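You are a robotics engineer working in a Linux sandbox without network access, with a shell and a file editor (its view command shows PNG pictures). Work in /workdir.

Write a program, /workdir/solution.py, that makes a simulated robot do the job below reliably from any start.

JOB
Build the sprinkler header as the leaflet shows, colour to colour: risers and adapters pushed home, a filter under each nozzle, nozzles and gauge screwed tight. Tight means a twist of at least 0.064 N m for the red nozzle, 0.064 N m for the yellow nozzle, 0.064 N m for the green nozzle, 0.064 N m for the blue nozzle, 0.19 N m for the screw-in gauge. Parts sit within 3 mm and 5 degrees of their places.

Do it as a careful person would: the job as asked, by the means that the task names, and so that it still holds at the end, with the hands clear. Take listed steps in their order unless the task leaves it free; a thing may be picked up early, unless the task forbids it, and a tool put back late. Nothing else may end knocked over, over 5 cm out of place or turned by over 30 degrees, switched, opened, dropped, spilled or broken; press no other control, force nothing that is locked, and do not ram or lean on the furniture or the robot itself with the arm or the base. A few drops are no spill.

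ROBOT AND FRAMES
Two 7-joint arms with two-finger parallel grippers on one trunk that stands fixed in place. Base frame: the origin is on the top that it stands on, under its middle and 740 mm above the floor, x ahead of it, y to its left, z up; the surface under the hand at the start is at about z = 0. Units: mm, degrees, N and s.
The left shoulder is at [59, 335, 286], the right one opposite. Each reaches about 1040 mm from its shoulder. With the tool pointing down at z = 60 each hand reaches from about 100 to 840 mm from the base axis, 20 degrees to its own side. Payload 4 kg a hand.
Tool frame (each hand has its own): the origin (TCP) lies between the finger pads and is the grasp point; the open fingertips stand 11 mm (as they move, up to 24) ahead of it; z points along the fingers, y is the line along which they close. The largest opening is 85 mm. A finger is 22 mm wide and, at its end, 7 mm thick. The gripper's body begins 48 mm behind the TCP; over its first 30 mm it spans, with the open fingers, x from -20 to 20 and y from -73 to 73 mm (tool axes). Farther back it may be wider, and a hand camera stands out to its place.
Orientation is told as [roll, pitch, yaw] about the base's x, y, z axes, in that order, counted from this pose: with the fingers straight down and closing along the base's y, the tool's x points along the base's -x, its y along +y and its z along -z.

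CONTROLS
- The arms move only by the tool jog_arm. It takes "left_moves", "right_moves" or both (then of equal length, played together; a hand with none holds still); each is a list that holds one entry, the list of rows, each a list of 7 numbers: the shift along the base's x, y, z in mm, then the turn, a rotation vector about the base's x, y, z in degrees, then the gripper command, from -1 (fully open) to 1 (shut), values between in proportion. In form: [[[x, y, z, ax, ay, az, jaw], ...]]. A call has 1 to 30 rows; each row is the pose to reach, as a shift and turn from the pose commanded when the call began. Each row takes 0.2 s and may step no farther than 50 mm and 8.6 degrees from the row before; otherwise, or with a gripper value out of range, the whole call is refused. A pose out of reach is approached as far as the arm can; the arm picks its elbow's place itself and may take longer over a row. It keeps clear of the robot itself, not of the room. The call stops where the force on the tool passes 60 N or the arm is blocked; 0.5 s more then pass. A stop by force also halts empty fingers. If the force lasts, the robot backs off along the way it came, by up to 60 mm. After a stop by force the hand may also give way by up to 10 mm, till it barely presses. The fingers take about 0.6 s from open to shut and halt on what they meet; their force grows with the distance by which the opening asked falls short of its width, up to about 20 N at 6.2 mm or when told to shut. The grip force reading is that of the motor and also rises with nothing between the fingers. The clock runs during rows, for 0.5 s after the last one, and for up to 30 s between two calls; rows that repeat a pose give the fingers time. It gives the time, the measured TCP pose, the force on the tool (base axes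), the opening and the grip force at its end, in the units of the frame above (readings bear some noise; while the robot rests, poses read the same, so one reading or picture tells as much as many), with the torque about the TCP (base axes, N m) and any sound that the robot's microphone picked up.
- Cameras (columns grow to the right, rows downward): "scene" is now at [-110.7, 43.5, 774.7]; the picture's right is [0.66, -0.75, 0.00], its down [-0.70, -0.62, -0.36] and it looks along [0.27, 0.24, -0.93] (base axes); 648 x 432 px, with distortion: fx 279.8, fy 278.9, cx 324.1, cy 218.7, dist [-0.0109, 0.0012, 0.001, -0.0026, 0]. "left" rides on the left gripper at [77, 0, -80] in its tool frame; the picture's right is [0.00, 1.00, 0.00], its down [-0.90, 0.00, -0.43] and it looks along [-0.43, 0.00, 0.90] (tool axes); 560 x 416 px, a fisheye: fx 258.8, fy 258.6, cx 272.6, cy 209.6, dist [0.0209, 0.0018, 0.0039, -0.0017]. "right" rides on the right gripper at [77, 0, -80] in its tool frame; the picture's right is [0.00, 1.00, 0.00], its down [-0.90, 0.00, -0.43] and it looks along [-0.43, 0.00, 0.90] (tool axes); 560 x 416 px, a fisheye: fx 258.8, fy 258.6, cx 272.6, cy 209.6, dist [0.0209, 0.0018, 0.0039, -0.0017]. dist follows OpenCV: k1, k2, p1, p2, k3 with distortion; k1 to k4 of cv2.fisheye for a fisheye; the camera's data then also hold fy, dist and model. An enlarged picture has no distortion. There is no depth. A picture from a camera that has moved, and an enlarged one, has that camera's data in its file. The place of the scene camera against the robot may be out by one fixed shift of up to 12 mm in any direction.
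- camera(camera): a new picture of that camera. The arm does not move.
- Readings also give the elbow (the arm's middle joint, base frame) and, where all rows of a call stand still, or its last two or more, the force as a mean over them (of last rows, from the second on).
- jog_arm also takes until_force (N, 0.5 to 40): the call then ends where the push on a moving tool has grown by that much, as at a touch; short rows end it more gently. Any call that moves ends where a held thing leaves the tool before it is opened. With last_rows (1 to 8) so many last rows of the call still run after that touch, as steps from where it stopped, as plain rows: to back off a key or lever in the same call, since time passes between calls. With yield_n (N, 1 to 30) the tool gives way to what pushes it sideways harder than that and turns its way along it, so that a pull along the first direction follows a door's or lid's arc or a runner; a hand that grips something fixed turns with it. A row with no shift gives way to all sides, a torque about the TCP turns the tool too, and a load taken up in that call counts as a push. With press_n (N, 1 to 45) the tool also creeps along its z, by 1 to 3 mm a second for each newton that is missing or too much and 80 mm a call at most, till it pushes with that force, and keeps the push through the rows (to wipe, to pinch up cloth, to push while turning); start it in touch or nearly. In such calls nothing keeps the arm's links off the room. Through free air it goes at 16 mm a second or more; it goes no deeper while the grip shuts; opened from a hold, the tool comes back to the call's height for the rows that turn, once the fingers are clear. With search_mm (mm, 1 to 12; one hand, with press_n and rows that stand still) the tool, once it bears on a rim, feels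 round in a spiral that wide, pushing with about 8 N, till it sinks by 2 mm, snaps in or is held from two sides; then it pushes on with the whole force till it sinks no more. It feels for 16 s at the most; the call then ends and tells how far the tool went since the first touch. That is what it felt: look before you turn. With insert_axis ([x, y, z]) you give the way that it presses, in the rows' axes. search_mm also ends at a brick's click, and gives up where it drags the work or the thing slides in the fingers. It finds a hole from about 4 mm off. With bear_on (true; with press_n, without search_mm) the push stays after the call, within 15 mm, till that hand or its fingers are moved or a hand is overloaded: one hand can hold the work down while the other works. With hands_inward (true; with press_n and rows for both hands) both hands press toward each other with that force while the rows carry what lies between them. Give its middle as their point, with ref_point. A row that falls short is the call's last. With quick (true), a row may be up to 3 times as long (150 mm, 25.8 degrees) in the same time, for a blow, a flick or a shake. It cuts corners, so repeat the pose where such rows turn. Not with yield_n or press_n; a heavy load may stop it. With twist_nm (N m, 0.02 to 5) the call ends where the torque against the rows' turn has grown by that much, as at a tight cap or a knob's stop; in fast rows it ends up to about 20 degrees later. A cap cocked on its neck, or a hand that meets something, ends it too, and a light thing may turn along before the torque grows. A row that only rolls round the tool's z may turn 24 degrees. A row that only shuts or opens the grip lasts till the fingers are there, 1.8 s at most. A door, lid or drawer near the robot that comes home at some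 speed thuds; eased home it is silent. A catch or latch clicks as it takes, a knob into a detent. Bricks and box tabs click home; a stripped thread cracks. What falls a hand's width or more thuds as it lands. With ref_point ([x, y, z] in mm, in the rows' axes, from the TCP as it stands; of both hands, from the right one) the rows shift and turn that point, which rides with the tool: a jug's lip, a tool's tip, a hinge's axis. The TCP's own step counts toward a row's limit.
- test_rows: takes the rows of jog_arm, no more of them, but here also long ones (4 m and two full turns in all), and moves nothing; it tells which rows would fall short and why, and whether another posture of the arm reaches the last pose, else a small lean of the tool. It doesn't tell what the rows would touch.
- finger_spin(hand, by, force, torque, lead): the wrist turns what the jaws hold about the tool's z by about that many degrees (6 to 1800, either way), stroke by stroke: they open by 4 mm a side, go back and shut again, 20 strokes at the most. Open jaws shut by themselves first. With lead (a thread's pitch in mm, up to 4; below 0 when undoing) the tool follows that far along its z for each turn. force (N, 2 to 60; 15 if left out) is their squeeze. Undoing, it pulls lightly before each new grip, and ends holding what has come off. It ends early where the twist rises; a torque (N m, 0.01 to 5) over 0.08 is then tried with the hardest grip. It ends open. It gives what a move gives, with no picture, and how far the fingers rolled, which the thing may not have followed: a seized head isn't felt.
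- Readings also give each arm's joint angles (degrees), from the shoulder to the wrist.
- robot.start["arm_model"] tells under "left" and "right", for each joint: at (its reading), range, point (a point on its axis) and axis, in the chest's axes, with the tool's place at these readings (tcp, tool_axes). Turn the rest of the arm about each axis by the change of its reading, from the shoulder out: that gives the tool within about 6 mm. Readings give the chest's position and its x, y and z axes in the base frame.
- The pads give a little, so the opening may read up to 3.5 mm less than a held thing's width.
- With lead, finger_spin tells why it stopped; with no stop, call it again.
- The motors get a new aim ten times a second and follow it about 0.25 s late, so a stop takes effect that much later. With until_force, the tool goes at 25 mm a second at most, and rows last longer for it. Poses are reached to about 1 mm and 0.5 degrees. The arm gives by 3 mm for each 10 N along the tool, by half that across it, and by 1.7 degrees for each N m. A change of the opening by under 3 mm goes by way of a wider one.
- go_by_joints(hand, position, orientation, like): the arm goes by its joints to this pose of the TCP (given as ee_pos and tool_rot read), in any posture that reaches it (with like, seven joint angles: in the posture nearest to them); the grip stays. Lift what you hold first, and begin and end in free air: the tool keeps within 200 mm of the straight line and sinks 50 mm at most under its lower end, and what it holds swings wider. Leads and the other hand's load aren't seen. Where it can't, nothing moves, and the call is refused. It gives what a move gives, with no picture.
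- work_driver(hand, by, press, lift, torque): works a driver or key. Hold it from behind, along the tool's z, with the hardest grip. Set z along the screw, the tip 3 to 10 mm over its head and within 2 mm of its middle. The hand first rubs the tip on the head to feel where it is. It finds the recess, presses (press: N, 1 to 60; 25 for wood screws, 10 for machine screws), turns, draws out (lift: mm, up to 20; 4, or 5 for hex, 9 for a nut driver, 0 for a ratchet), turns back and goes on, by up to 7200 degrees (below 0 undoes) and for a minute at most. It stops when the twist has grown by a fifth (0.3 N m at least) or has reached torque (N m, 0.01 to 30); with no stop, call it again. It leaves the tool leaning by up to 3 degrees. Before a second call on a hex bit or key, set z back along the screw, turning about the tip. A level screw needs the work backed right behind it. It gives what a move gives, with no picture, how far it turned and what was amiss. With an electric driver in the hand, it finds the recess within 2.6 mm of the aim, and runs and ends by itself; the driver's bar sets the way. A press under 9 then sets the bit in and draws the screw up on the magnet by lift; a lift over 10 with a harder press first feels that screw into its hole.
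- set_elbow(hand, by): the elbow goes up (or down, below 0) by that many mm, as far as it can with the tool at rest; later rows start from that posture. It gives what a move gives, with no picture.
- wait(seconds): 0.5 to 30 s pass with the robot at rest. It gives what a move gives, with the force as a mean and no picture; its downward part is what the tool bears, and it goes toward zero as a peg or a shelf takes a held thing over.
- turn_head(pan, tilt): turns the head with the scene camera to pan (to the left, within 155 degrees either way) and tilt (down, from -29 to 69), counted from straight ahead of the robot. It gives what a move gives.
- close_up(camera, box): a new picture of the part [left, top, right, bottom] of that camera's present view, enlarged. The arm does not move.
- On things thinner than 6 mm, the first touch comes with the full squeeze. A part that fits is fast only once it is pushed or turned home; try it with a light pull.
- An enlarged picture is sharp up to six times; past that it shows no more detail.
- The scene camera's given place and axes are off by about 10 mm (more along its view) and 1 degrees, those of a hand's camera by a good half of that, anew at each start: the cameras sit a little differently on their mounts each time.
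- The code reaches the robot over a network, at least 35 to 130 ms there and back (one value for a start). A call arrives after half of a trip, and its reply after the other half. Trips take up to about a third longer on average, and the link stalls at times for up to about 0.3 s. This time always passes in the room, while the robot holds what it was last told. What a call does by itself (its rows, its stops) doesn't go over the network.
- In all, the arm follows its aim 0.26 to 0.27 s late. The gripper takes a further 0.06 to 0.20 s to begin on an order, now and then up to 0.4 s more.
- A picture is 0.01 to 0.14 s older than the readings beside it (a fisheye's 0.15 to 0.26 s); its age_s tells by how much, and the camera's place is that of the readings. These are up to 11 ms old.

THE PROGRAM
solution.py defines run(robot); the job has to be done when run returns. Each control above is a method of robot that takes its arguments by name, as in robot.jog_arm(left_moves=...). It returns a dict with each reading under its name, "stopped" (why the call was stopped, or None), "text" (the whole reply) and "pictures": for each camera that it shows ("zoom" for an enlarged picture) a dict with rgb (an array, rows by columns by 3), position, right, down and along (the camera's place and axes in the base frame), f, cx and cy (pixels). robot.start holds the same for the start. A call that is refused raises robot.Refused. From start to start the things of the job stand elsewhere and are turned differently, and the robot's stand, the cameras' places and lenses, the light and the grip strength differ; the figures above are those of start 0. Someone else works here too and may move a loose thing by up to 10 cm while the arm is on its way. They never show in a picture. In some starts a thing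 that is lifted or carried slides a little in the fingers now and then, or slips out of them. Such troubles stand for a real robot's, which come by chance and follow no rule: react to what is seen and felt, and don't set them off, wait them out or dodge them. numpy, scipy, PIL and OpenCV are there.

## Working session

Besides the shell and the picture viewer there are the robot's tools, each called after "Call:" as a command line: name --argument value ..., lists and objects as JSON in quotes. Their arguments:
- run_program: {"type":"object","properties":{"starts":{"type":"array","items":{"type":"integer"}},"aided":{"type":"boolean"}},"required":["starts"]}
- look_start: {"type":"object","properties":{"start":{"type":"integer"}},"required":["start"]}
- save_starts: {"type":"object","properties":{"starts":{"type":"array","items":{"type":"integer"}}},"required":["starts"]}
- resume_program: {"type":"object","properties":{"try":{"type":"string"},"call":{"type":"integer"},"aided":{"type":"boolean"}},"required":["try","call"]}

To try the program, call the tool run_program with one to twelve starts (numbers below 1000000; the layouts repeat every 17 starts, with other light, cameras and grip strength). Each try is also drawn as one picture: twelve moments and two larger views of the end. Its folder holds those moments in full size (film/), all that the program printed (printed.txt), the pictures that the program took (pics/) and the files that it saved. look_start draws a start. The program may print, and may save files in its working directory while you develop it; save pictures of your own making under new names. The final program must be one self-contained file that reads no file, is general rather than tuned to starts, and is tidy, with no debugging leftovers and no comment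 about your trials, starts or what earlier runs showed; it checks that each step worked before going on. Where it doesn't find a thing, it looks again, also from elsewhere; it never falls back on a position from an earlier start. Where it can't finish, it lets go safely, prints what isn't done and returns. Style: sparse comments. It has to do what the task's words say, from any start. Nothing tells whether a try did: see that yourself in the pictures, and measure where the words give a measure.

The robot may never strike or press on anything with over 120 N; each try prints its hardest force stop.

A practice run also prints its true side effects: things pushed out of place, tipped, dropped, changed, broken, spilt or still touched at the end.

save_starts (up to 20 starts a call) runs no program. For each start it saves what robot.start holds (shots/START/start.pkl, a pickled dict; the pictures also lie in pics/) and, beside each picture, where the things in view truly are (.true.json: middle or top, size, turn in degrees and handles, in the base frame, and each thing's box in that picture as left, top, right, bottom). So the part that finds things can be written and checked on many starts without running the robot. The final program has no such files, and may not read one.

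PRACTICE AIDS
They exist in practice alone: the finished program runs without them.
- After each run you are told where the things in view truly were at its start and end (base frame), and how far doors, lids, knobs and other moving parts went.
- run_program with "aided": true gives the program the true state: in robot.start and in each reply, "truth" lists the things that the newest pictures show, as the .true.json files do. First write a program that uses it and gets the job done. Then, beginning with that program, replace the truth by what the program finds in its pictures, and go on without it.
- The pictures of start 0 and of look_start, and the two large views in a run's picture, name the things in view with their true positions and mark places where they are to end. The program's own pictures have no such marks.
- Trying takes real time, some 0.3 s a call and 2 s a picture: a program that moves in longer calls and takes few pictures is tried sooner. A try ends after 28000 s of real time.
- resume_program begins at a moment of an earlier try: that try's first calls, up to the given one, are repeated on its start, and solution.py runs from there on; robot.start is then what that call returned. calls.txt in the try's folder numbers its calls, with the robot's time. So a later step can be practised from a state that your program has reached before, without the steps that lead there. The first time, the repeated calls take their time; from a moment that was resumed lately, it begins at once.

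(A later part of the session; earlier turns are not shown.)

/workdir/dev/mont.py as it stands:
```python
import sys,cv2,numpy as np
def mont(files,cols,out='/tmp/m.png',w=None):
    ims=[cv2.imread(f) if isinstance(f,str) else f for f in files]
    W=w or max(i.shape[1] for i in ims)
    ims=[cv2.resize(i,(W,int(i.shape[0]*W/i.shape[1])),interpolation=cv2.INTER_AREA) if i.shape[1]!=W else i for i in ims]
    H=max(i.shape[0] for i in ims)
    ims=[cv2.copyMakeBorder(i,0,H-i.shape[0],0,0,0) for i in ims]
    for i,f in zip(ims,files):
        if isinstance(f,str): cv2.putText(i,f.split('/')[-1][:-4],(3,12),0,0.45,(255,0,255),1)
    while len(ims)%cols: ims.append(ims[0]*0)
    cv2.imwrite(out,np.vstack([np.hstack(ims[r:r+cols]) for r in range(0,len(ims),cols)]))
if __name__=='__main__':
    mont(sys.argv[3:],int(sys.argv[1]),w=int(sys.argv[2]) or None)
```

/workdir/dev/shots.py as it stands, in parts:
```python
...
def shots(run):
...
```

```bash
cd /workdir; cat dev/src/50_job.py; cat dev/tail.py
```

```text
# ---------------------------------------------------------------- the job

# along the manifold, yaw against it, distance
CALIBRATION_VIEWS = ((-70, 0, 170), (0, 0, 290), (-70, 180, 290), (0, 180, 170), (-35, 90, 180), (-70, 130, 280),
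                     (0, 50, 180), (-35, 90, 280), (0, 130, 180), (-70, 50, 280))
SPARE_OPENING = 14.0
HOVER = 45.0
EASY = 90.0


def grasps(part):
    """(cost, hold, spare opening of the fingers) of the ways to take a part, the cheapest first."""
    if part.tilt:
        leans, offsets = (135,) if part.tilt == 180 else (30, 45, 60, 75, 90), (0, 1.5, 3, 4.5)
    else:
        leans, offsets = (0, 4, 10, 20, 30, 45, 60), (0, 6)
    found = []
    for lean, offset in itertools.product(*({sign * x for x in xs for sign in (1, -1)} for xs in (leans, offsets))):
        tilts = np.abs([abs(lean) - part.tilt, abs(lean) % 91])
        cost = 15 * bool(lean) + 0.6 * tilts.sum() + 0.006 * tilts @ tilts + 3 * abs(offset)
        hold = Hold.planned(part, lean, offset)
        if hold.contact >= 5:
            found += [(cost, hold, SPARE_OPENING), (cost + 35, hold, SPARE_OPENING / 2)]
    return sorted(found, key=lambda grasp: grasp[0])


@dataclass
class Plan:
    cost: float
    arm: Arm
    hold: Hold
    spare: float
    position: np.ndarray
    axes: np.ndarray
    foot: np.ndarray


class Job:
    def __init__(self, robot):
        self.rig = Rig(robot)
        self.bench = Bench(*self.find_manifold())

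    def find_manifold(self):
        score, middle, bearing = find_manifold(self.rig.scene(), (300, 80), (160, 480), range(0, 360, 5))
        if score < 1.7:
            raise Trouble('the manifold is not to be seen')
        return middle, bearing

    def park(self, arm, blocks):
        """Takes the arm up and out to its own side."""
        y = min(self.bench.middle[1] + 530, 700) if arm.side == 'left' else min(self.bench.middle[1] - 450, -520)
        space = Space(arm, blocks)
        poses = [([x, y, 400.0], tool_axes(yaw)) for yaw in range(0, 360, 20) for x in (240, 280, 320)]
        pose = space.best_pose(columns(poses), arm.outline())
        if not pose:
            raise Trouble(f'no place of rest for the {arm.side} arm')
        space.travel(*pose[1:3])
        arm.rest, arm.parked = arm.joints, True

    def go(self, arm, position, axes, blocks):
        other = self.rig.other(arm)
        if not other.parked:
            self.park(other, blocks)
        Space(arm, blocks).travel(position, axes)

    def look(self, arm, point, distance, blocks, yaws=range(0, 360, 15)):
        pose = Space(arm, blocks).viewpoint(point, distance, yaws)
        if pose:
            self.go(arm, *pose[1:3], blocks)
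            return arm.picture()

    def calibrate(self, arm, blocks):
        """Finds how the hand's camera sits, from close-ups of the sockets; gives the manifold's place and the views."""
        bench, close_ups, views = self.bench, [], []
        for along, yaw, distance in CALIBRATION_VIEWS:
            point = bench.middle + along * heading(bench.bearing) + OUTLET_TOP * UP
            whole = self.look(arm, point, distance, blocks, bench.bearing + yaw + np.array([0, -20, 20]))
            if not whole:
                continue
            views.append(whole)
            places = outlets(*find_manifold(whole, bench.middle, (50, 50), [bench.bearing])[1:])
            for i, top in enumerate(places + OUTLET_TOP * UP):
                if i and whole.shows(top, 30) and angle_between(whole.eye - top, UP) < 45:
                    close_ups.append((self.rig.close_up(arm.side, whole, top, 34), i, places[i]))
            result = len(views) >= 5 and calibrate(close_ups, bench.middle, bench.bearing)
            if result:
                arm.fix = result[0]
                return result[1:], views
        raise Trouble(f'the sockets are not clear to the {arm.side} camera')

    def survey(self):
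        """Each hand's camera looks over its side of the bench."""
        bench, views, places = self.bench, [], []
        scene_middle, blocks = bench.middle, bench.blocks(blind=True)
        arms = self.rig.arms[::1 if bench.middle[1] > 0 else -1]
        self.park(arms[1], blocks)
        for arm in arms:
            wide = [self.look(arm, bench.middle + arm.mirror * point, 330, blocks) for point in ([-50, 300, 30], [-80, 70, 30])]
            place, near = self.calibrate(arm, blocks)
            places.append(place)
            for view in filter(None, wide + near):
                view.correct(arm.fix)
                views.append(view)
            self.park(arm, blocks)
        bench.middle, bench.bearing = (np.mean(values, 0) for values in zip(*places))
        scene = self.rig.scene()
        scene.correct(np.r_[(bench.middle - scene_middle) @ scene.axes, 0, 0, 0])
        bench.measure_depths(views + [scene])
        bench.notice(views)
        return places

    def search(self, part):
        """Looks all over the bench, starting where the part was last."""
        bench = self.bench
        last = bench.middle if part.foot is None else part.foot
        points = [bench.middle + [x, y, 0] for x in (-230, -80, 70) for y in range(-400, 401, 200)]
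        for point in [last] + sorted(points, key=lambda point: np.linalg.norm(point - last)):
            for arm in sorted(self.rig.arms, key=lambda arm: arm.parked):
                view = self.look(arm, at_height(point, 20), 280, bench.blocks(blind=True))
                if view:
                    if self.find(arm, view, part):
                        return
                    break
        raise Trouble(f'the {part} is nowhere to be seen')

    def find(self, arm, view, part):
        """Takes a closer look at what may be the part in the view; gives whether it was found."""
        bench = self.bench
        bench.notice([view])
        part.lost = True
        others = [other.foot + other.mark * other.axis for other in bench.loose if not other.lost]
        in_sight = bench.open_to(view, bench.blocks(loose=False))

        def wanted(point):
            return in_sight(point) and all(angle_between(point - view.eye, other - view.eye) > 2.5 for other in others)

        for point in part.suspects(view, wanted)[:3]:
            found = part.identify(arm.close_up(point, part.mark + 20), point)
            if found.score > 0.65:
                bench.put(part, found.foot, found.axis)
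                return True
        return False

    def place_pose(self, arm, hold, foot, blocks, since=None):
        poses, extra = hold.pose(foot, YAWS), 0.0
        if hold.part.kind.thread and hold.centred:
            mid_stroke = arm.solve(*poses)[0][:, 6] + 60 * arm.mirror[1]
            extra = 0.3 * np.maximum(np.abs(mid_stroke) - 70, 0)
        points = hand_points(hold.part.kind.width + SPARE_OPENING)
        return Space(arm, blocks).best_pose(poses, points, extra, since=since, rise=HOVER + 20)

    def plan(self, part, feet, outlet=None, finished=False, limit=np.inf):
        """The cheapest way to take the part and put it on one of these feet, or None."""
        round_part, round_foot = self.bench.blocks(part, finished), self.bench.blocks(part if outlet is None else outlet)
        best, floor = None, part.ground(part.foot, part.axis) + 2.1
        for (cost, hold, spare), arm in itertools.product(grasps(part), self.rig.arms):
            cost += 15 * arm.parked + 20 * bool(part.kind.thread and outlet is not None and not hold.centred)
            if cost + 10 > limit or hold.inverted and outlet is not None:
                continue
            pick = Space(arm, round_part).best_pose(hold.pick_poses(), hand_points(part.kind.width + spare), least=2.0,
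                                                    floor=floor, rise=70, limit=limit - cost)
            for foot in feet if pick else ():
                foot = at_height(foot, part.shape.radius) if hold.inverted else foot
                place = self.place_pose(arm, hold, foot, round_foot, pick[3])
                if place and cost + pick[0] + place[0] < limit:
                    limit = cost + pick[0] + place[0]
                    best = Plan(limit, arm, hold, spare, *pick[1:3], foot)
        return best

    def detour(self, part, outlet, finished):
        """A plan for putting the part on a spot from where it is easily fitted, or None."""
        bench, foot, axis, spots = self.bench, part.foot, part.axis, []
        for spot in bench.free_spots(part):
            part.foot, part.axis = spot, UP
            if len(spots) < 4 and self.plan(part, [bench.seat(part.name, outlet)], outlet, finished, limit=EASY - 15):
                spots.append(spot)
        part.foot, part.axis = foot, axis
        return self.plan(part, spots)

    def pick(self, plan):
        bench, arm, part = self.bench, plan.arm, plan.hold.part
        foot, axis = part.foot, part.axis
        lowest = (plan.position + hand_points(40) @ plan.axes.T)[:, 2].min()
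        rise = (max(66, *(block[3] + 20 for block in part.blocks())) - lowest) * UP
        arm.grip(part.kind.width + plan.spare)
        self.go(arm, plan.position + rise, plan.axes, bench.blocks())
        bench.notice([arm.picture()])
        if np.linalg.norm(part.foot - foot) > 15:
            raise Trouble(f'the {part} has been moved')
        found = part.refine(arm.close_up(part.top - 12 * axis, 45), part.foot, axis, 10)
        if found.score < 0.8 * part.kind.sure:
            part.lost = True
            raise Trouble(f'the {part} is not where it was')
        bench.put(part, found.foot, found.axis)
        axes = turn((bearing_of(part.axis) - bearing_of(axis)) * (0 < part.tilt < 180) * UP) @ plan.axes
        position = part.foot - axes @ plan.hold.foot
        if bench.blocks(part).gap(position + arm.outline() @ axes.T, 1) < 0:
            raise Trouble(f'something is in the way beside the {part}')
        arm.move(position + rise, axes, settle=1)
        arm.trim(position + rise)
        arm.slide(arm.aim[0] - rise, step=5, until_force=8)
        if arm.position[2] < position[2] + 3:
            arm.trim(position)
            arm.grip(0)
        if arm.opening or not part.kind.fits(arm.gap):
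            part.lost = True
            raise Trouble(f'the fingers missed the {part}')
        bench.loose.remove(part)
        arm.load = Hold(part, (part.foot - arm.position) @ arm.axes * [1, 0, 1], unit(part.axis @ arm.axes * [1, 0, 1]))
        found, hold = arm.load.seen(arm.view_load(), arm.position, arm.axes, part.looks(part.foot, part.axis), 4)
        if found.edge > 0.3:
            arm.load = hold
        arm.move(arm.aim[0] + 25 * UP, step=8, settle=0)

    def check_hold(self, arm):
        """Measures how the part sits in the fingers; gives whether that is still much as it was."""
        before = arm.load
        if not arm.holding:
            raise Trouble(f'the {before.part} has slipped out')
        found, hold = before.follow(arm.view_load(), arm.position, arm.axes)
        if found.edge > 0.3:
            arm.load = hold
        return np.linalg.norm(arm.load.foot - before.foot) < 5 and abs(arm.load.lean - before.lean) < 5

    def hover(self, arm, foot, entry, outlet=None):
        """Brings the held part over the place of its foot; gives the tool's axes that stand it upright."""
        for _ in range(3):
            pose = self.place_pose(arm, arm.load, foot, self.bench.blocks(outlet))
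            if not pose:
                raise Trouble(f'no room to put the {arm.load.part} down')
            self.go(arm, pose[1] + max(entry + HOVER, 66 - foot[2]) * UP, pose[2], self.bench.blocks())
            if self.check_hold(arm):
                return arm.load.pose(foot, bearing_of(pose[2][:, 1]) - 90)[1]
        raise Trouble(f'the {arm.load.part} keeps sliding in the fingers')

    def lower(self, arm, foot, axes, entry, short=2.5):
        """Lowers the held part through an opening `entry` above the place of its foot, till at most `short` of it."""
        over = foot + (entry + 5) * UP
        arm.move(over - axes @ arm.load.foot, axes, step=10)
        arm.trim(over, arm.load.foot)
        arm.press(entry + 11, 4)
        if entry and arm.holding and arm.foot[2] > foot[2] + short:
            arm.jog(np.zeros((2, 6)), press_n=10, search_mm=4, insert_axis=[0, 0, -1])
            if arm.foot[2] > foot[2] + short:
                raise Trouble(f'the {arm.load.part} is caught on the rim')
        if not arm.holding:
            raise Trouble(f'the {arm.load.part} has slipped out')

    def let_go(self, arm, part):
        arm.load = None
        arm.grip(part.kind.width + SPARE_OPENING)
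        arm.move(arm.aim[0] + (part.kind.reach + 25) * UP, step=15)

    def set_down(self, arm, spot):
        """Puts the held part on the bench or in its rack."""
        part = arm.load.part
        entry = 0 if arm.load.inverted else part.ground(spot, UP) - spot[2]
        self.lower(arm, spot, self.hover(arm, spot, entry), entry)
        self.bench.loose.insert(0, part)
        self.bench.put(part, spot, UP)
        part.lost = arm.load.inverted
        self.let_go(arm, part)

    def fit(self, arm, outlet):
        bench, part, kind = self.bench, arm.load.part, arm.load.part.kind
        seat, entry = bench.seat(part.name, outlet), kind.overlap - kind.thread
        axes = self.hover(arm, seat + kind.thread * UP, entry, outlet)
        shape, below = bench.mouth(outlet)
        found = match(arm.close_up(below + shape.length * UP, 35), shape, below, 8)
        offset = found.foot - below if max(found.edge, found.ring) > 0.35 else 0
        self.lower(arm, seat + kind.thread * UP + offset, axes, entry, entry - 2.5 if kind.snaps else 2.5)
        if bench.stacks[outlet]:
            arm.trim(at_height(seat, arm.foot[2]), arm.load.foot)
        hold, arm.load = arm.load, None
        bench.mount(part, outlet)
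        if kind.snaps:
            arm.press((arm.position + arm.axes @ hold.foot - seat)[2] + 9, 22)
            part.home = self.rig.heard('snap')
            arm.move(arm.position)
        elif not kind.thread:
            part.home = (arm.position + arm.axes @ hold.foot - seat)[2] < 2
        elif hold.centred:
            self.screw(arm, part, seat)
        self.let_go(arm, part)

    def screw(self, arm, part, seat):
        """Turns the part between the open or shut fingers till it is tight."""
        needed, stop = 360 * part.kind.thread / LEAD, None
        limit = part.turned + 1.6 * needed
        while not stop and part.turned < limit:
            stop, rolled = arm.spin(720, part.kind.torque)
            part.turned += rolled
        part.foot = seat + part.kind.thread * max(1 - part.turned / needed, 0) * UP
        part.home = 'torque asked' in (stop or '') and part.turned > 0.6 * needed

    def reach_over(self, part, outlet, opening, leans):
        """Brings a hand over a part that stands on an outlet; gives the arm and the position that grips it."""
        options = []
        for arm, lean in itertools.product(self.rig.arms, leans):
            pose = self.place_pose(arm, Hold.planned(part, lean), part.foot, self.bench.blocks(outlet))
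            if pose:
                options.append((pose[0] + 30 * arm.parked + 10 * abs(lean), arm, *pose[1:3]))
        if not options:
            raise Trouble(f'the {part} cannot be reached')
        _, arm, position, axes = min(options, key=lambda option: option[0])
        arm.grip(opening)
        self.go(arm, position + (part.kind.reach + 25) * UP, axes, self.bench.blocks())
        return arm, position

    def tighten(self, part, outlet):
        arm, position = self.reach_over(part, outlet, part.kind.width + SPARE_OPENING, (0, 2, -2, 4, -4))
        arm.move(position, step=5, until_force=8)
        arm.trim(position)
        self.screw(arm, part, self.bench.seat(part.name, outlet))
        self.let_go(arm, part)

    def tamp(self, part, outlet):
        """Pushes on the part's top with the shut fingertips, and feels whether it is down."""
        arm, _ = self.reach_over(part, outlet, 0, (0, 10, -10, 20, -20, 30))
        tip = np.array([11 * np.sign(-arm.axes[2, 0]) * (abs(arm.axes[2, 0]) > 0.1), 0, FINGERTIP])
        arm.move(part.top + 18 * UP - arm.aim[1] @ tip)
        arm.trim(part.top + 18 * UP, tip)
        arm.press(32, 28 if part.kind.snaps else 5)
        part.home = abs((arm.position + arm.axes @ tip - part.top)[2]) < 2.5
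        arm.move(arm.aim[0] + 30 * UP)

    def stands(self, part, outlet):
        """Whether the part is seen on its outlet: by the hand at work, or else from several sides."""
        foot = self.bench.seat(part.name, outlet) if part.lost else part.foot
        top = foot + part.shape.length * UP
        arm = min(self.rig.arms, key=lambda arm: arm.parked)
        for yaw in (None, 0, 120, 240):
            if yaw is None or self.look(arm, top, 170, self.bench.blocks(), range(yaw, yaw + 120, 15)):
                if match(arm.close_up(top, 40), part.crown, foot, 8).score > 0.6:
                    return True
        return False

    def fell_in(self, part, outlet):
        """Whether a part that was lost over its outlet stands there."""
        if not part.lost or part.foot is None:
            return False
        return np.hypot(*(part.foot - self.bench.seat(part.name, outlet))[:2]) < 20 and self.stands(part, outlet)

    def fetch(self, part, outlet):
        """Takes the part up in such a way that it can be fitted; gives the arm."""
        for _ in range(3):
            if part.lost:
                self.search(part)
            plan = self.plan(part, [self.bench.seat(part.name, outlet)], outlet)
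            if plan:
                self.pick(plan)
                return plan.arm
            if not self.stand_aside(part, outlet, finished=False):
                break
        part.lost = True
        raise Trouble(f'the {part} cannot be reached')

    def stand_aside(self, part, outlet, finished):
        plan = self.detour(part, outlet, finished)
        if plan:
            self.pick(plan)
            self.set_down(plan.arm, plan.foot)
        return bool(plan)

    def clear_way(self, name, colour, outlet):
        """A part that would be hard to take from between the finished columns is stood aside first."""
        self.empty_hands()
        part = self.bench.loose_part(name, colour)
        if part.lost:
            self.search(part)
        if not self.plan(part, [self.bench.seat(name, outlet)], outlet, finished=True, limit=EASY + 20):
            self.stand_aside(part, outlet, finished=True)

    def step(self, name, colour, outlet):
        bench, stack = self.bench, self.bench.stacks[outlet]
        if not stack or stack[-1].name != name:
            arm = next((arm for arm in self.rig.arms if arm.load), None)
            part = arm.load.part if arm else bench.loose_part(name, colour)
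            if self.fell_in(part, outlet):
                bench.loose.remove(part)
                bench.mount(part, outlet)
            else:
                self.fit(arm or self.fetch(part, outlet), outlet)
        part = stack[-1]
        if not self.stands(part, outlet):
            bench.lose(stack.pop())
            raise Trouble(f'the {part} did not stay on')
        if not part.home:
            self.tighten(part, outlet) if part.kind.thread else self.tamp(part, outlet)
            if not (part.home and self.stands(part, outlet)):
                raise Trouble(f'the {part} is not home')

    def recover(self):
        """Takes note of what has left the fingers, and frees them of anything that they do not carry."""
        for arm in self.rig.arms:
            if arm.load and not arm.holding:
                arm.load.part.foot = at_height(arm.foot, 0)
                self.bench.lose(arm.load.part)
                arm.load = None
            if not arm.load and not arm.parked and not arm.opening:
                arm.grip(arm.gap + SPARE_OPENING)

    def empty_hands(self):
        for arm in self.rig.arms:
            if arm.load:
                part = arm.load.part
                self.set_down(arm, self.bench.free_spots(part)[0] if part.hole is None else part.hole)

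    def withdraw(self):
        self.empty_hands()
        for arm in self.rig.arms:
            if not arm.parked:
                self.park(arm, self.bench.blocks())

    def persist(self, action, *arguments, tries=8):
        """Repeats an action till it goes through; gives whether it did."""
        for _ in range(tries):
            try:
                action(*arguments)
                return True
            except Trouble as trouble:
                print(f'Setback: {trouble}.')
                self.recover()
        return False

    def build(self):
        """Gives the steps that are left undone."""
        steps = list(STEPS)
        if self.persist(self.survey, tries=2):
            for step in STEPS:
                if not KINDS[step[0]].racked:
                    self.persist(self.clear_way, *step, tries=3)
            self.persist(self.empty_hands, tries=3)
            while steps and self.persist(self.step, *steps[0]):
                steps.pop(0)
        self.persist(self.withdraw, tries=3)
        return steps


def run(robot):
    try:
        undone = Job(robot).build()
    except Trouble as trouble:
        print(f'Cannot begin: {trouble}.')
        undone = STEPS
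    if undone:
        print('Not done:', ', '.join(f'{ORDER[outlet - 1]} {name}' if outlet else name for name, _, outlet in undone))
    else:
        print('The header is built.')


# ---- dev logging
import pickle, time, sys, traceback
np.set_printoptions(precision=1, suppress=True, linewidth=250)
_log = open('log.txt', 'w'); _shots = []; _J = {}
def say(*a): print(*a, file=_log, flush=True)
def _f(x):
    if isinstance(x, Match): return f'M({x.foot} ax{np.round(x.axis,2).tolist()} e{x.edge:.2f} p{x.paint:.2f} r{x.ring:.2f} s{x.score:.2f})'
    if isinstance(x, Plan): return f'Plan({x.cost:.0f} {x.arm.side} {x.hold.part} lean{x.hold.lean:.0f} sp{x.spare:.0f} f{x.hold.foot} at{x.position} to{x.foot})'
    if isinstance(x, Arm): return x.side
    if isinstance(x, Hold): return f'Hold({x.foot} lean{x.lean:.1f})'
    if isinstance(x, (list, tuple)): return '[' + ' '.join(map(_f, x[:5])) + ']' if len(x) < 6 else f'<{len(x)}>'
    if isinstance(x, View): return 'V'
    if isinstance(x, np.ndarray) and x.ndim > 1: return 'R'
    if isinstance(x, float): return f'{x:.2f}'
    return str(x)
def _wrap(cls, name, enter=True):
    if not hasattr(cls, name): return
    fn = getattr(cls, name)
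    def w(self, *a, **k):
        if enter: say(f'> {name}', *map(_f, a), f'cpu{time.process_time():.0f}')
        try: r = fn(self, *a, **k)
        except Trouble as e: say(f'! {name}: {e}'); raise
        if r is not None: say(f'< {name}', _f(r))
        return r
    setattr(cls, name, w)
for _n in 'survey search pick check_hold hover lower set_down fit tighten screw step park tamp stands recover stand_aside'.split(): _wrap(Job, _n)
for _n in 'detour find_manifold'.split(): _wrap(Job, _n, False)
_match = match
def match(view, *a, **k):
    m = _match(view, *a, **k)
    if sys._getframe(1).f_code.co_name not in ('spot', '<listcomp>', 'calibrate', 'gone', 'seen', 'refine'): say('   match', _f(m))
    return m
for _n in ('follow',): _wrap(Hold, _n, False)
_wrap(Part, 'suspects', False)
def _from(cls, name, callers):
    fn = getattr(cls, name)
    def w(self, *a, **k):
        r = fn(self, *a, **k)
        if sys._getframe(1).f_code.co_name in callers: say('   match', name, _f(r))
        return r
    setattr(cls, name, w)
_from(Part, 'refine', ('pick',)); _from(Part, 'identify', ('find',))
_seen = Hold.seen
def _s(self, *a):
    r = _seen(self, *a)
    if sys._getframe(1).f_code.co_name == 'pick': say('   seen', _f(self), '->', _f(r))
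    return r
Hold.seen = _s
_put = Bench.put
def _pt(self, part, foot, axis):
    if part.lost or np.linalg.norm(foot - part.foot) > 4: say('   put', part, foot, np.round(axis, 2).tolist(), '' if part.lost else f'from {part.foot}')
    return _put(self, part, foot, axis)
Bench.put = _pt
_cu = Rig.close_up
def _close_up(self, camera, whole, point, radius):
    v = _cu(self, camera, whole, point, radius)
    arm = [a for a in self.arms if a.side == camera]
    _shots.append(dict(n=self.robot.n, caller=sys._getframe(2).f_code.co_name, pic={k: x for k, x in self.robot.last['pictures']['zoom'].items() if k != 'rgb'}, mount=whole.mount, fix=whole.fix, point=point,
                       pose=arm and (arm[0].position, arm[0].axes), hold=arm and arm[0].load and (arm[0].load.foot, arm[0].load.axis), part=_J.get('part'), truth=self.robot.last.get('truth')))
    return v
Rig.close_up = _close_up
_pick = Job.pick
def _p(self, plan): _J['part'] = (plan.hold.part.name, plan.hold.part.colour); return _pick(self, plan)
Job.pick = _p
class _Robot:
    def __init__(s, r): s.r = r; s.start = r.start; s.Refused = r.Refused; s.n = 0; s.side = 'left'
    def __getattr__(s, name):
        def call(**k):
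            s.n += 1
            try: r = s.last = getattr(s.r, name)(**k)
            except s.Refused as e: say(f'  {s.n} {name} REFUSED {e}'); raise
            if name in ('camera', 'close_up'):
                t = ''
                if r.get('truth') and _J.get('part'):
                    nm, col = _J['part']
                    T = r['truth']; T = T['things'] if isinstance(T, dict) else T
                    t = [(x.get('centre'), x.get('tilt')) for x in T if nm in x['name'] and (not col or col in x['name'])]
                say(f'  {s.n} {name} {k["camera"]}', t); return r
            for w in ('heard', 'fingers rolled'):
                if w + ':' in r['text'] and w not in r: say('NOKEY', w, list(r))
            h = s.side = k.get('hand') or ('left' if 'left_moves' in k else 'right' if 'right_moves' in k else s.side)
            rows = k.get(h + '_moves'); o = {a: b for a, b in k.items() if 'moves' not in a and a not in ('hand', 'like', 'position', 'orientation')}
            extra = [l for l in r['text'].split('\n') if any(w in l for w in ('heard', 'rolled', 'went since', 'reach', 'left the', 'slid'))]
            say(f'  {s.n} t{r["time"]:.0f} {h[0]} {name[:4]}', np.array(rows[0][-1]) if rows else '', o or '', '->', np.array(r[h + '_ee_pos']), np.array(r[h + '_tool_rot']).round(), 'F', np.array(r[h + '_ft_force']), 'gap', r[h + '_finger_gap'],
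                'q', np.array(r[h + '_joint angles']).round().astype(int) if name != 'jog_arm' else '', (r['stopped'] or '')[:110], extra or '')
            return r
        return call
_run = run
def run(robot):
    try: _run(_Robot(robot))
    except Exception: say(traceback.format_exc()); print(traceback.format_exc()[-600:])
    pickle.dump(_shots, open('shots.pkl', 'wb'))
```

```bash
cd /workdir; cat dev/brief.sh; cat dev/shots.py; cat /tmp/v1.py; for s in 0 1 2 5 8 9 10 11 12 13 14 16; do echo "== $s"; ls runs/022_start$s | tr '\n' ' '; echo; grep -n '^!' runs/022_start$s/log.txt | grep -E '! (step|survey|stand_aside|set_down|park)' | cut -c1-150 | uniq -c -f1 | head -12; done
```

```text
#!/bin/bash
# dev/brief.sh log [from to]: compact log
grep -n "" $1 | sed -n "${2:-1},${3:-\$}p" | grep -v -E "^[0-9]+:(< measure_hold|> measure_hold|< step|< fit|> park)" | grep -v -E "^[0-9]+:  [0-9]+ t[0-9]+ [lr] (go_b|jog_ \[[^]]*\]  ->).* q +(\[[^]]*\])? *$" | sed -E 's/ +/ /g; s/\[ /[/g; s/stopped in row ([0-9]+) \((left|right) hand\): the force on the tool changed[^[]*/TOUCH\1 /; s/ cpu[0-9]+//; s/ax\[-?0.0, -?0.0, 1.0\] //' | cut -c1-${W:-200}
exec(open('/workdir/dev/data.py').read())
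def shots(run):
    S=pickle.load(open(f'/workdir/runs/{run}/shots.pkl','rb')); fs=sorted(glob.glob(f'/workdir/runs/{run}/pics/*zoom*.png'))
    assert len(fs)==len(S),(len(fs),len(S))
    for s,f in zip(S,fs):
        w=type('W',(),{'mount':s['mount']})(); s['file']=f
        s['view']=View({**s['pic'],'rgb':cv2.imread(f)[:,:,::-1].copy()},s['fix'],w)
        T=s['truth'] or []; T=T['things'] if isinstance(T,dict) else T; s['truth']=T
    return S
exec(open('/workdir/dev/shots.py').read())
S=shots(sys.argv[1]); ims=[]
for n in map(int,sys.argv[2:]):
    s=[s for s in S if s['n']==n][0]; ims.append(s['view'].rgb[:,:,::-1].copy())
mont(ims,3)
== 0
calls.txt film film.png log.txt pics printed.txt shots.pkl solution.py 
      3 113:! stand_aside: the green adapter is not where it was
      8 843:! step: no room to put the red nozzle down
      1 900:! set_down: the right arm stopped on its way (out of reach)
      1 906:! set_down: the right arm cannot go there (it found no way there; nothing moved)
      1 914:! set_down: the red nozzle has slipped out
== 1
calls.txt film film.png log.txt pics printed.txt shots.pkl solution.py 
      2 110:! stand_aside: the yellow adapter is not where it was
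      8 836:! step: the red nozzle is not home
== 2
calls.txt film film.png log.txt pics printed.txt shots.pkl solution.py 
      1 789:! step: the right arm stopped on its way (stopped in row 5 (right hand): the held thing left the tool; the commanded pose is now the measured one)
      7 803:! step: the yellow nozzle cannot be reached
== 5
calls.txt film film.png log.txt pics printed.txt solution.py 
      1 112:! stand_aside: the yellow adapter is not where it was
== 8
calls.txt film film.png log.txt pics printed.txt shots.pkl solution.py 
      8 470:! step: the blue adapter is not where it was
== 9
calls.txt film film.png log.txt pics printed.txt shots.pkl solution.py 
      3 515:! step: the blue adapter is not where it was
== 10
log.txt pics printed.txt solution.py 
      2 110:! stand_aside: the yellow adapter is not where it was
== 11
calls.txt film film.png log.txt pics printed.txt shots.pkl solution.py 
== 12
calls.txt film film.png log.txt pics printed.txt shots.pkl solution.py 
      1 561:! step: the fingers missed the yellow adapter
      1 648:! step: the left arm did not arrive (stopped (left hand): the held thing left the tool; the commanded pose is now the measured one)
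      1 700:! set_down: no clear way for the right arm
      1 701:! stand_aside: no clear way for the right arm
      1 702:! step: no clear way for the right arm
      6 709:! step: no room to put the green adapter down
      3 749:! set_down: no room to put the green adapter down
== 13
calls.txt film film.png log.txt pics printed.txt shots.pkl solution.py 
      1 339:! step: the left arm did not arrive (stopped (left hand): the held thing left the tool; the commanded pose is now the measured one)
      7 370:! step: the blue riser cannot be reached
== 14
calls.txt film film.png log.txt pics printed.txt shots.pkl solution.py 
      1 106:! stand_aside: the red adapter is not where it was
      1 764:! step: the left arm stopped on its way (out of reach)
== 16
calls.txt film film.png log.txt pics printed.txt shots.pkl solution.py 
      1 248:! set_down: the right arm did not arrive (stopped (right hand): the held thing left the tool; the commanded pose is now the measured one)
      1 249:! stand_aside: the right arm did not arrive (stopped (right hand): the held thing left the tool; the commanded pose is now the measured one)
      8 1023:! step: the blue nozzle cannot be reached
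```

```bash
cd /workdir; W=220 dev/brief.sh runs/022_start8/log.txt 450 500; echo; W=220 dev/brief.sh runs/022_start5/log.txt 90 150; cat runs/022_start5/printed.txt; cat runs/022_start10/printed.txt; tail -5 runs/022_start10/log.txt
```

```text
451: 303 t689 r jog_ [0. 0. -26. 0. 0. 0. 1.] {'until_force': 4} -> [249.2 10.8 185.9] [0. -1. 125.] F [0.5 0.2 -2.3] gap 26.8 q TOUCH8 
453: 305 t693 r jog_ [0. 0. -17.7 0. 0. 0. 1. ] {'until_force': 22} -> [250.7 10.7 177.6] [-0. -1. 125.] F [-0.1 -1.1 15.1] gap 26.8 q ['heard: snap']
457:> stands green adapter 3
458: 309 close_up right [([251.0, 9.0, 158.0], 1)]
459: match M([250.6 9.8 133.5] e0.63 p0.93 r0.77 s1.31)
460:< stands True
461:> step adapter blue 4
462:> pick Plan(69 right blue adapter lean10 sp14 f[1. 0. 45.4] at[208.3 215. 44.6] to[249.7 -60.1 151.5])
466: 313 camera right [([217.0, 214.0, 24.0], 0)]
467: 314 close_up right [([217.0, 214.0, 24.0], 0)]
468: match refine M([212.1 217.4 0. ] e0.05 p0.06 r0.21 s0.02)
469:! pick: the blue adapter is not where it was
470:! step: the blue adapter is not where it was
471:> recover
472:> step adapter blue 4
473:> search blue adapter
476: 317 camera right [([217.0, 214.0, 24.0], 0)]
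477:< suspects []
479: 319 camera right [([217.0, 214.0, 24.0], 0)]
480:< suspects []
482: 321 camera right [([217.0, 214.0, 24.0], 0)]
483:< suspects []
485: 323 camera right [([217.0, 214.0, 24.0], 0)]
486: put blue adapter [215.6 214.3 0. ] [0.0, 0.0, 1.0] 
487:< suspects []
489: 325 camera right [([217.0, 214.0, 24.0], 0)]
490:< suspects []
494: 329 camera right [([217.0, 214.0, 24.0], 0)]
495: put blue adapter [216.2 215.4 0. ] [0.0, 0.0, 1.0] 
496:< suspects [[216.2 215.4 10.6]]
497: 330 close_up right [([217.0, 214.0, 24.0], 0)]
498: match identify M([216.3 214.9 -0. ] e0.54 p1.00 r0.77 s1.32)
499: put blue adapter [216.3 214.9 -0. ] [0.0, 0.0, 1.0] 
500:> pick Plan(66 right blue adapter lean10 sp14 f[1. 0. 45.4] at[207.4 214.9 44.6] to[249.7 -60.1 151.5])

90: put red riser [160.2 648.2 10. ] [0.0, 0.0, 1.0] 
91: put yellow nozzle [181.6 374.7 0. ] [0.0, 0.0, 1.0] 
92: put green adapter [87.4 426.1 -0. ] [0.0, 0.0, 1.0] 
93: put blue nozzle [343.5 171.4 0. ] [0.0, 0.0, 1.0] 
94: put blue riser [219. 635.9 10. ] [0.0, 0.0, 1.0] 
95: put yellow adapter [269.4 316.8 0. ] [0.0, 0.0, 1.0] 
96: put green nozzle [146.8 182.7 0. ] [0.0, 0.0, 1.0] 
97: put yellow riser [231.6 694.5 10. ] [0.0, 0.0, 1.0] 
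98: put red adapter [330.8 369.5 0. ] [0.0, 0.0, 1.0] 
99: put red nozzle [260.4 189.7 0. ] [0.0, 0.0, 1.0] 
100: put green riser [172.9 707.2 10. ] [0.0, 0.0, 1.0] 
101:< survey [[[299.8 329.9 0. ] 90.02] [[299.9 329.6 0. ] 89.82]]
102:> stand_aside yellow adapter 2
103:< detour Plan(69 right yellow adapter lean0 sp14 f[6. 0. 43.] at[263.4 316.8 43. ] to[209.8 289.8 0. ])
104:> pick Plan(69 right yellow adapter lean0 sp14 f[6. 0. 43.] at[263.4 316.8 43. ] to[209.8 289.8 0. ])
108: 82 camera right [([270.0, 318.0, 24.0], 0)]
109: 83 close_up right [([270.0, 318.0, 24.0], 0)]
110: match refine M([269.4 317.7 0. ] e0.34 p0.24 r0.78 s0.27)
111:! pick: the yellow adapter is not where it was
112:! stand_aside: the yellow adapter is not where it was
113:> recover
114:> search yellow adapter
117: 86 camera right [([270.0, 318.0, 24.0], 0)]
118:< suspects []
120: 88 camera right [([270.0, 318.0, 24.0], 0)]
121:< suspects []
123: 90 camera right [([270.0, 318.0, 24.0], 0)]
124: put blue riser [220.4 636.1 10. ] [0.0, 0.0, 1.0] from [216.8 638.1 10. ]
125:< suspects []
127: 92 camera right [([270.0, 318.0, 24.0], 0)]
128: put yellow adapter [269.7 317.4 0. ] [0.0, 0.0, 1.0] 
129:< suspects [[269.7 317.4 10.6]]
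130: 93 close_up right [([270.0, 318.0, 24.0], 0)]
Setback: the yellow adapter is not where it was.
Setback: the yellow adapter is not where it was.
Setback: the yellow adapter is not where it was.
< suspects [[212.8  49.3  10.6]]
  97 close_up right [([214.0, 50.0, 24.0], 0)]
   match identify M([213.6  49.4   0. ] ax[0.0, 0.0, 1.0] e0.54 p0.69 r0.68 s0.84)
   put yellow adapter [213.6  49.4   0. ] [0.0, 0.0, 1.0] 
> stand_aside yellow adapter 2 cpu226
```

```bash
cd /workdir; free -m; nproc; dmesg 2>/dev/null | tail -5; cat /sys/fs/cgroup/memory.max /sys/fs/cgroup/memory.events /sys/fs/cgroup/memory.peak 2>/dev/null; tail -3 runs/022_start5/calls.txt; grep -o 'cpu[0-9]*' runs/022_start5/log.txt | tr '\n' ' '; echo; grep -o 'cpu[0-9]*' runs/022_start10/log.txt | tr '\n' ' '; echo;  for s in 0 1 2 8 9 11 12 13 14 16; do grep -o 'cpu[0-9]*' runs/022_start$s/log.txt | tail -1; done; ls -la --time-style=full-iso runs/022_start5 runs/022_start10; df -h /workdir
```

```text
               total        used        free      shared  buff/cache   available
Mem:            3987         280        3807          13          45        3706
Swap:              0           0           0
2
91 167.0 s go_by_joints
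92 167.1 s camera
93 172.8 s close_up
cpu2 cpu2 cpu11 cpu19 cpu63 cpu79 cpu82 cpu82 
cpu2 cpu2 cpu10 cpu19 cpu63 cpu99 cpu102 cpu102 cpu150 cpu197 cpu199 cpu199 cpu226 
cpu335
cpu304
cpu367
cpu361
cpu287
cpu254
cpu416
cpu307
cpu296
cpu658
runs/022_start10:
total 112
drwxr-xr-x  4 agent agent  4096 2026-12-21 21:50:17.891600930 +0000 .
drwxr-xr-x 52 agent agent  4096 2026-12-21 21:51:01.107602998 +0000 ..
drwxr-xr-x  2 agent agent  4096 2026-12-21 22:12:02.299663352 +0000 .link
-rw-r--r--  1 agent agent  8228 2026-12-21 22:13:21.087667122 +0000 log.txt
drwxr-xr-x  2 agent agent  4096 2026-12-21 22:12:02.271663350 +0000 pics
-rw-r--r--  1 agent agent    98 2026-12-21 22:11:33.187661959 +0000 printed.txt
-rw-r--r--  1 agent agent 78884 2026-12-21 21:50:15.031373993 +0000 solution.py

runs/022_start5:
total 1704
drwxr-xr-x  4 agent agent    4096 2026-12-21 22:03:54.859640026 +0000 .
drwxr-xr-x 52 agent agent    4096 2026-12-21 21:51:01.107602998 +0000 ..
-rw-r--r--  1 agent agent    1799 1970-01-01 00:00:00.000000000 +0000 calls.txt
drwxr-xr-x  2 agent agent    4096 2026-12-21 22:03:53.923639981 +0000 film
-rw-r--r--  1 agent agent 1630139 1970-01-01 00:00:00.000000000 +0000 film.png
-rw-r--r--  1 agent agent    7066 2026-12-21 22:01:35.611633362 +0000 log.txt
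drwxr-xr-x  2 agent agent    4096 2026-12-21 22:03:40.947639360 +0000 pics
-rw-r--r--  1 agent agent      49 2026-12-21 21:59:23.879627058 +0000 printed.txt
-rw-r--r--  1 agent agent   78884 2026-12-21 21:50:14.885378044 +0000 solution.py
Filesystem      Size  Used Avail Use% Mounted on
/dev/vda        252G  3.0G   79G   4% /
```

```bash
cd /workdir; cat dev/data.py; ls runs/022_start8/pics | sed -n '1,3p;150,175p'; ls runs/022_start5/pics | tail
```

```text
import pickle,sys,glob; sys.path.insert(0,'/workdir'); sys.path.insert(0,'/workdir/dev')
import os
_ns={}; exec(''.join(open(f).read() for f in sorted(glob.glob('/workdir/dev/src/*.py'))),globals())
np.set_printoptions(precision=2,suppress=True,linewidth=200)
from mont import mont
M=pickle.load(open('/workdir/dev/manifolds.pkl','rb')); LAY=pickle.load(open('/workdir/dev/layouts.pkl','rb'))
SETS={14:'016',16:'016',0:'017',2:'017',3:'017',4:'017',7:'017',10:'017',15:'017'}
def views(s,fixes=None):
    k,log=pickle.load(open(f'/workdir/runs/{SETS[s]}_start{s}/data.pkl','rb')); out={}
    for tag,side,p,A,pic in log:
        if p is None: out[side,tag]=View(pic); continue
        if tag[-1]=='z':
            w=out[side,tag[:-1]]; v=View(pic,w.fix,w)
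        else: v=View({**pic,'position':p+A@[77,0,-80]},fixes[s,side][0] if fixes else np.zeros(6))
        out[side,tag]=v
    return out
import json
def load(f,fix=np.zeros(6)):
    p=json.load(open(f[:-4]+'.json')); p['rgb']=cv2.imread(f)[:,:,::-1].copy(); return View(p,fix)
def draw(im,v,sh,foot,axis=UP,col=(255,0,255),k=1):
    fr=frame_along(axis); P=np.vstack([sh.contours((v.eye-foot)@fr)[0]]+[circle_points(*c)[0] for c in sh.circles])
    for q in ((v.project(foot+P@fr.T)+.5)*k-.5).round().astype(int):
        if 0<=q[0]<im.shape[1] and 0<=q[1]<im.shape[0]: cv2.circle(im,tuple(q.tolist()),1 if im.shape[0]>500 else 0,col,-1)
000_left.json
000_left.png
000_right.json
177_zoom.png
178_zoom.json
178_zoom.png
188_zoom.json
188_zoom.png
192_left.json
192_left.png
193_zoom.json
193_zoom.png
198_zoom.json
198_zoom.png
202_zoom.json
202_zoom.png
203_zoom.json
203_zoom.png
213_zoom.json
213_zoom.png
216_left.json
216_left.png
217_zoom.json
217_zoom.png
225_zoom.json
225_zoom.png
230_zoom.json
230_zoom.png
231_zoom.json
100_right.json
100_right.png
103_right.json
103_right.png
106_right.json
106_right.png
109_right.json
109_right.png
110_zoom.json
110_zoom.png
```

```bash
cd /workdir; for s in 0 1 9 14; do grep -B3 "! pick: the .* adapter is not" runs/022_start$s/log.txt | grep -E "close_up|match" | cut -c1-150; done; cat > /tmp/v2.py <<'E'
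exec(open('/workdir/dev/shots.py').read())
ims=[]
for a in sys.argv[1:]:
    run,n=a.split(':'); S=shots(run); s=[s for s in S if s['n']==int(n)][0]; ims.append(s['view'].rgb[:,:,::-1].copy()); print(ims[-1].shape)
mont(ims,3)
E

```

```text
  84 close_up left [([262.0, 383.0, 24.0], 0)]
   match refine M([261.3 383.1   0. ] ax[0.0, 0.0, 1.0] e0.45 p0.29 r0.78 s0.36)
  98 close_up left [([262.0, 383.0, 24.0], 0)]
   match refine M([261.2 383.4   0. ] ax[0.0, 0.0, 1.0] e0.44 p0.26 r0.79 s0.32)
  112 close_up left [([262.0, 383.0, 24.0], 0)]
   match refine M([261.2 383.4   0. ] ax[0.0, 0.0, 1.0] e0.45 p0.29 r0.78 s0.36)
  81 close_up right [([210.0, 2.0, 24.0], 0)]
   match refine M([209.4   2.2  -0. ] ax[0.0, 0.0, 1.0] e0.43 p0.49 r0.71 s0.56)
  89 close_up right [([210.0, 2.0, 24.0], 0)]
   match refine M([209.5   2.5   0. ] ax[0.0, 0.0, 1.0] e0.41 p0.50 r0.69 s0.55)
  342 close_up right [([190.0, 156.0, 24.0], 0)]
   match refine M([196.1 147.7   0. ] ax[0.0, 0.0, 1.0] e0.04 p0.16 r0.06 s0.02)
  350 close_up right [([190.0, 156.0, 24.0], 0)]
   match refine M([183.9 161.1   0. ] ax[0.0, 0.0, 1.0] e0.01 p0.12 r0.12 s0.02)
  358 close_up right [([190.0, 156.0, 24.0], 0)]
   match refine M([188.2 160.3   0. ] ax[0.0, 0.0, 1.0] e0.00 p0.12 r0.11 s0.01)
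  77 close_up left [([219.0, -175.0, 24.0], 0)]
   match refine M([ 218.8 -175.2    0. ] ax[0.0, 0.0, 1.0] e0.47 p0.42 r0.75 s0.51)
```

```bash
cd /workdir; OMP_NUM_THREADS=1 python /tmp/v2.py 022_start0:84 022_start1:81 022_start9:342 022_start9:350 022_start8:314 022_start14:77
```

```text
(560, 560, 3)
(560, 560, 3)
(560, 560, 3)
(560, 560, 3)
(560, 560, 3)
(560, 560, 3)
```

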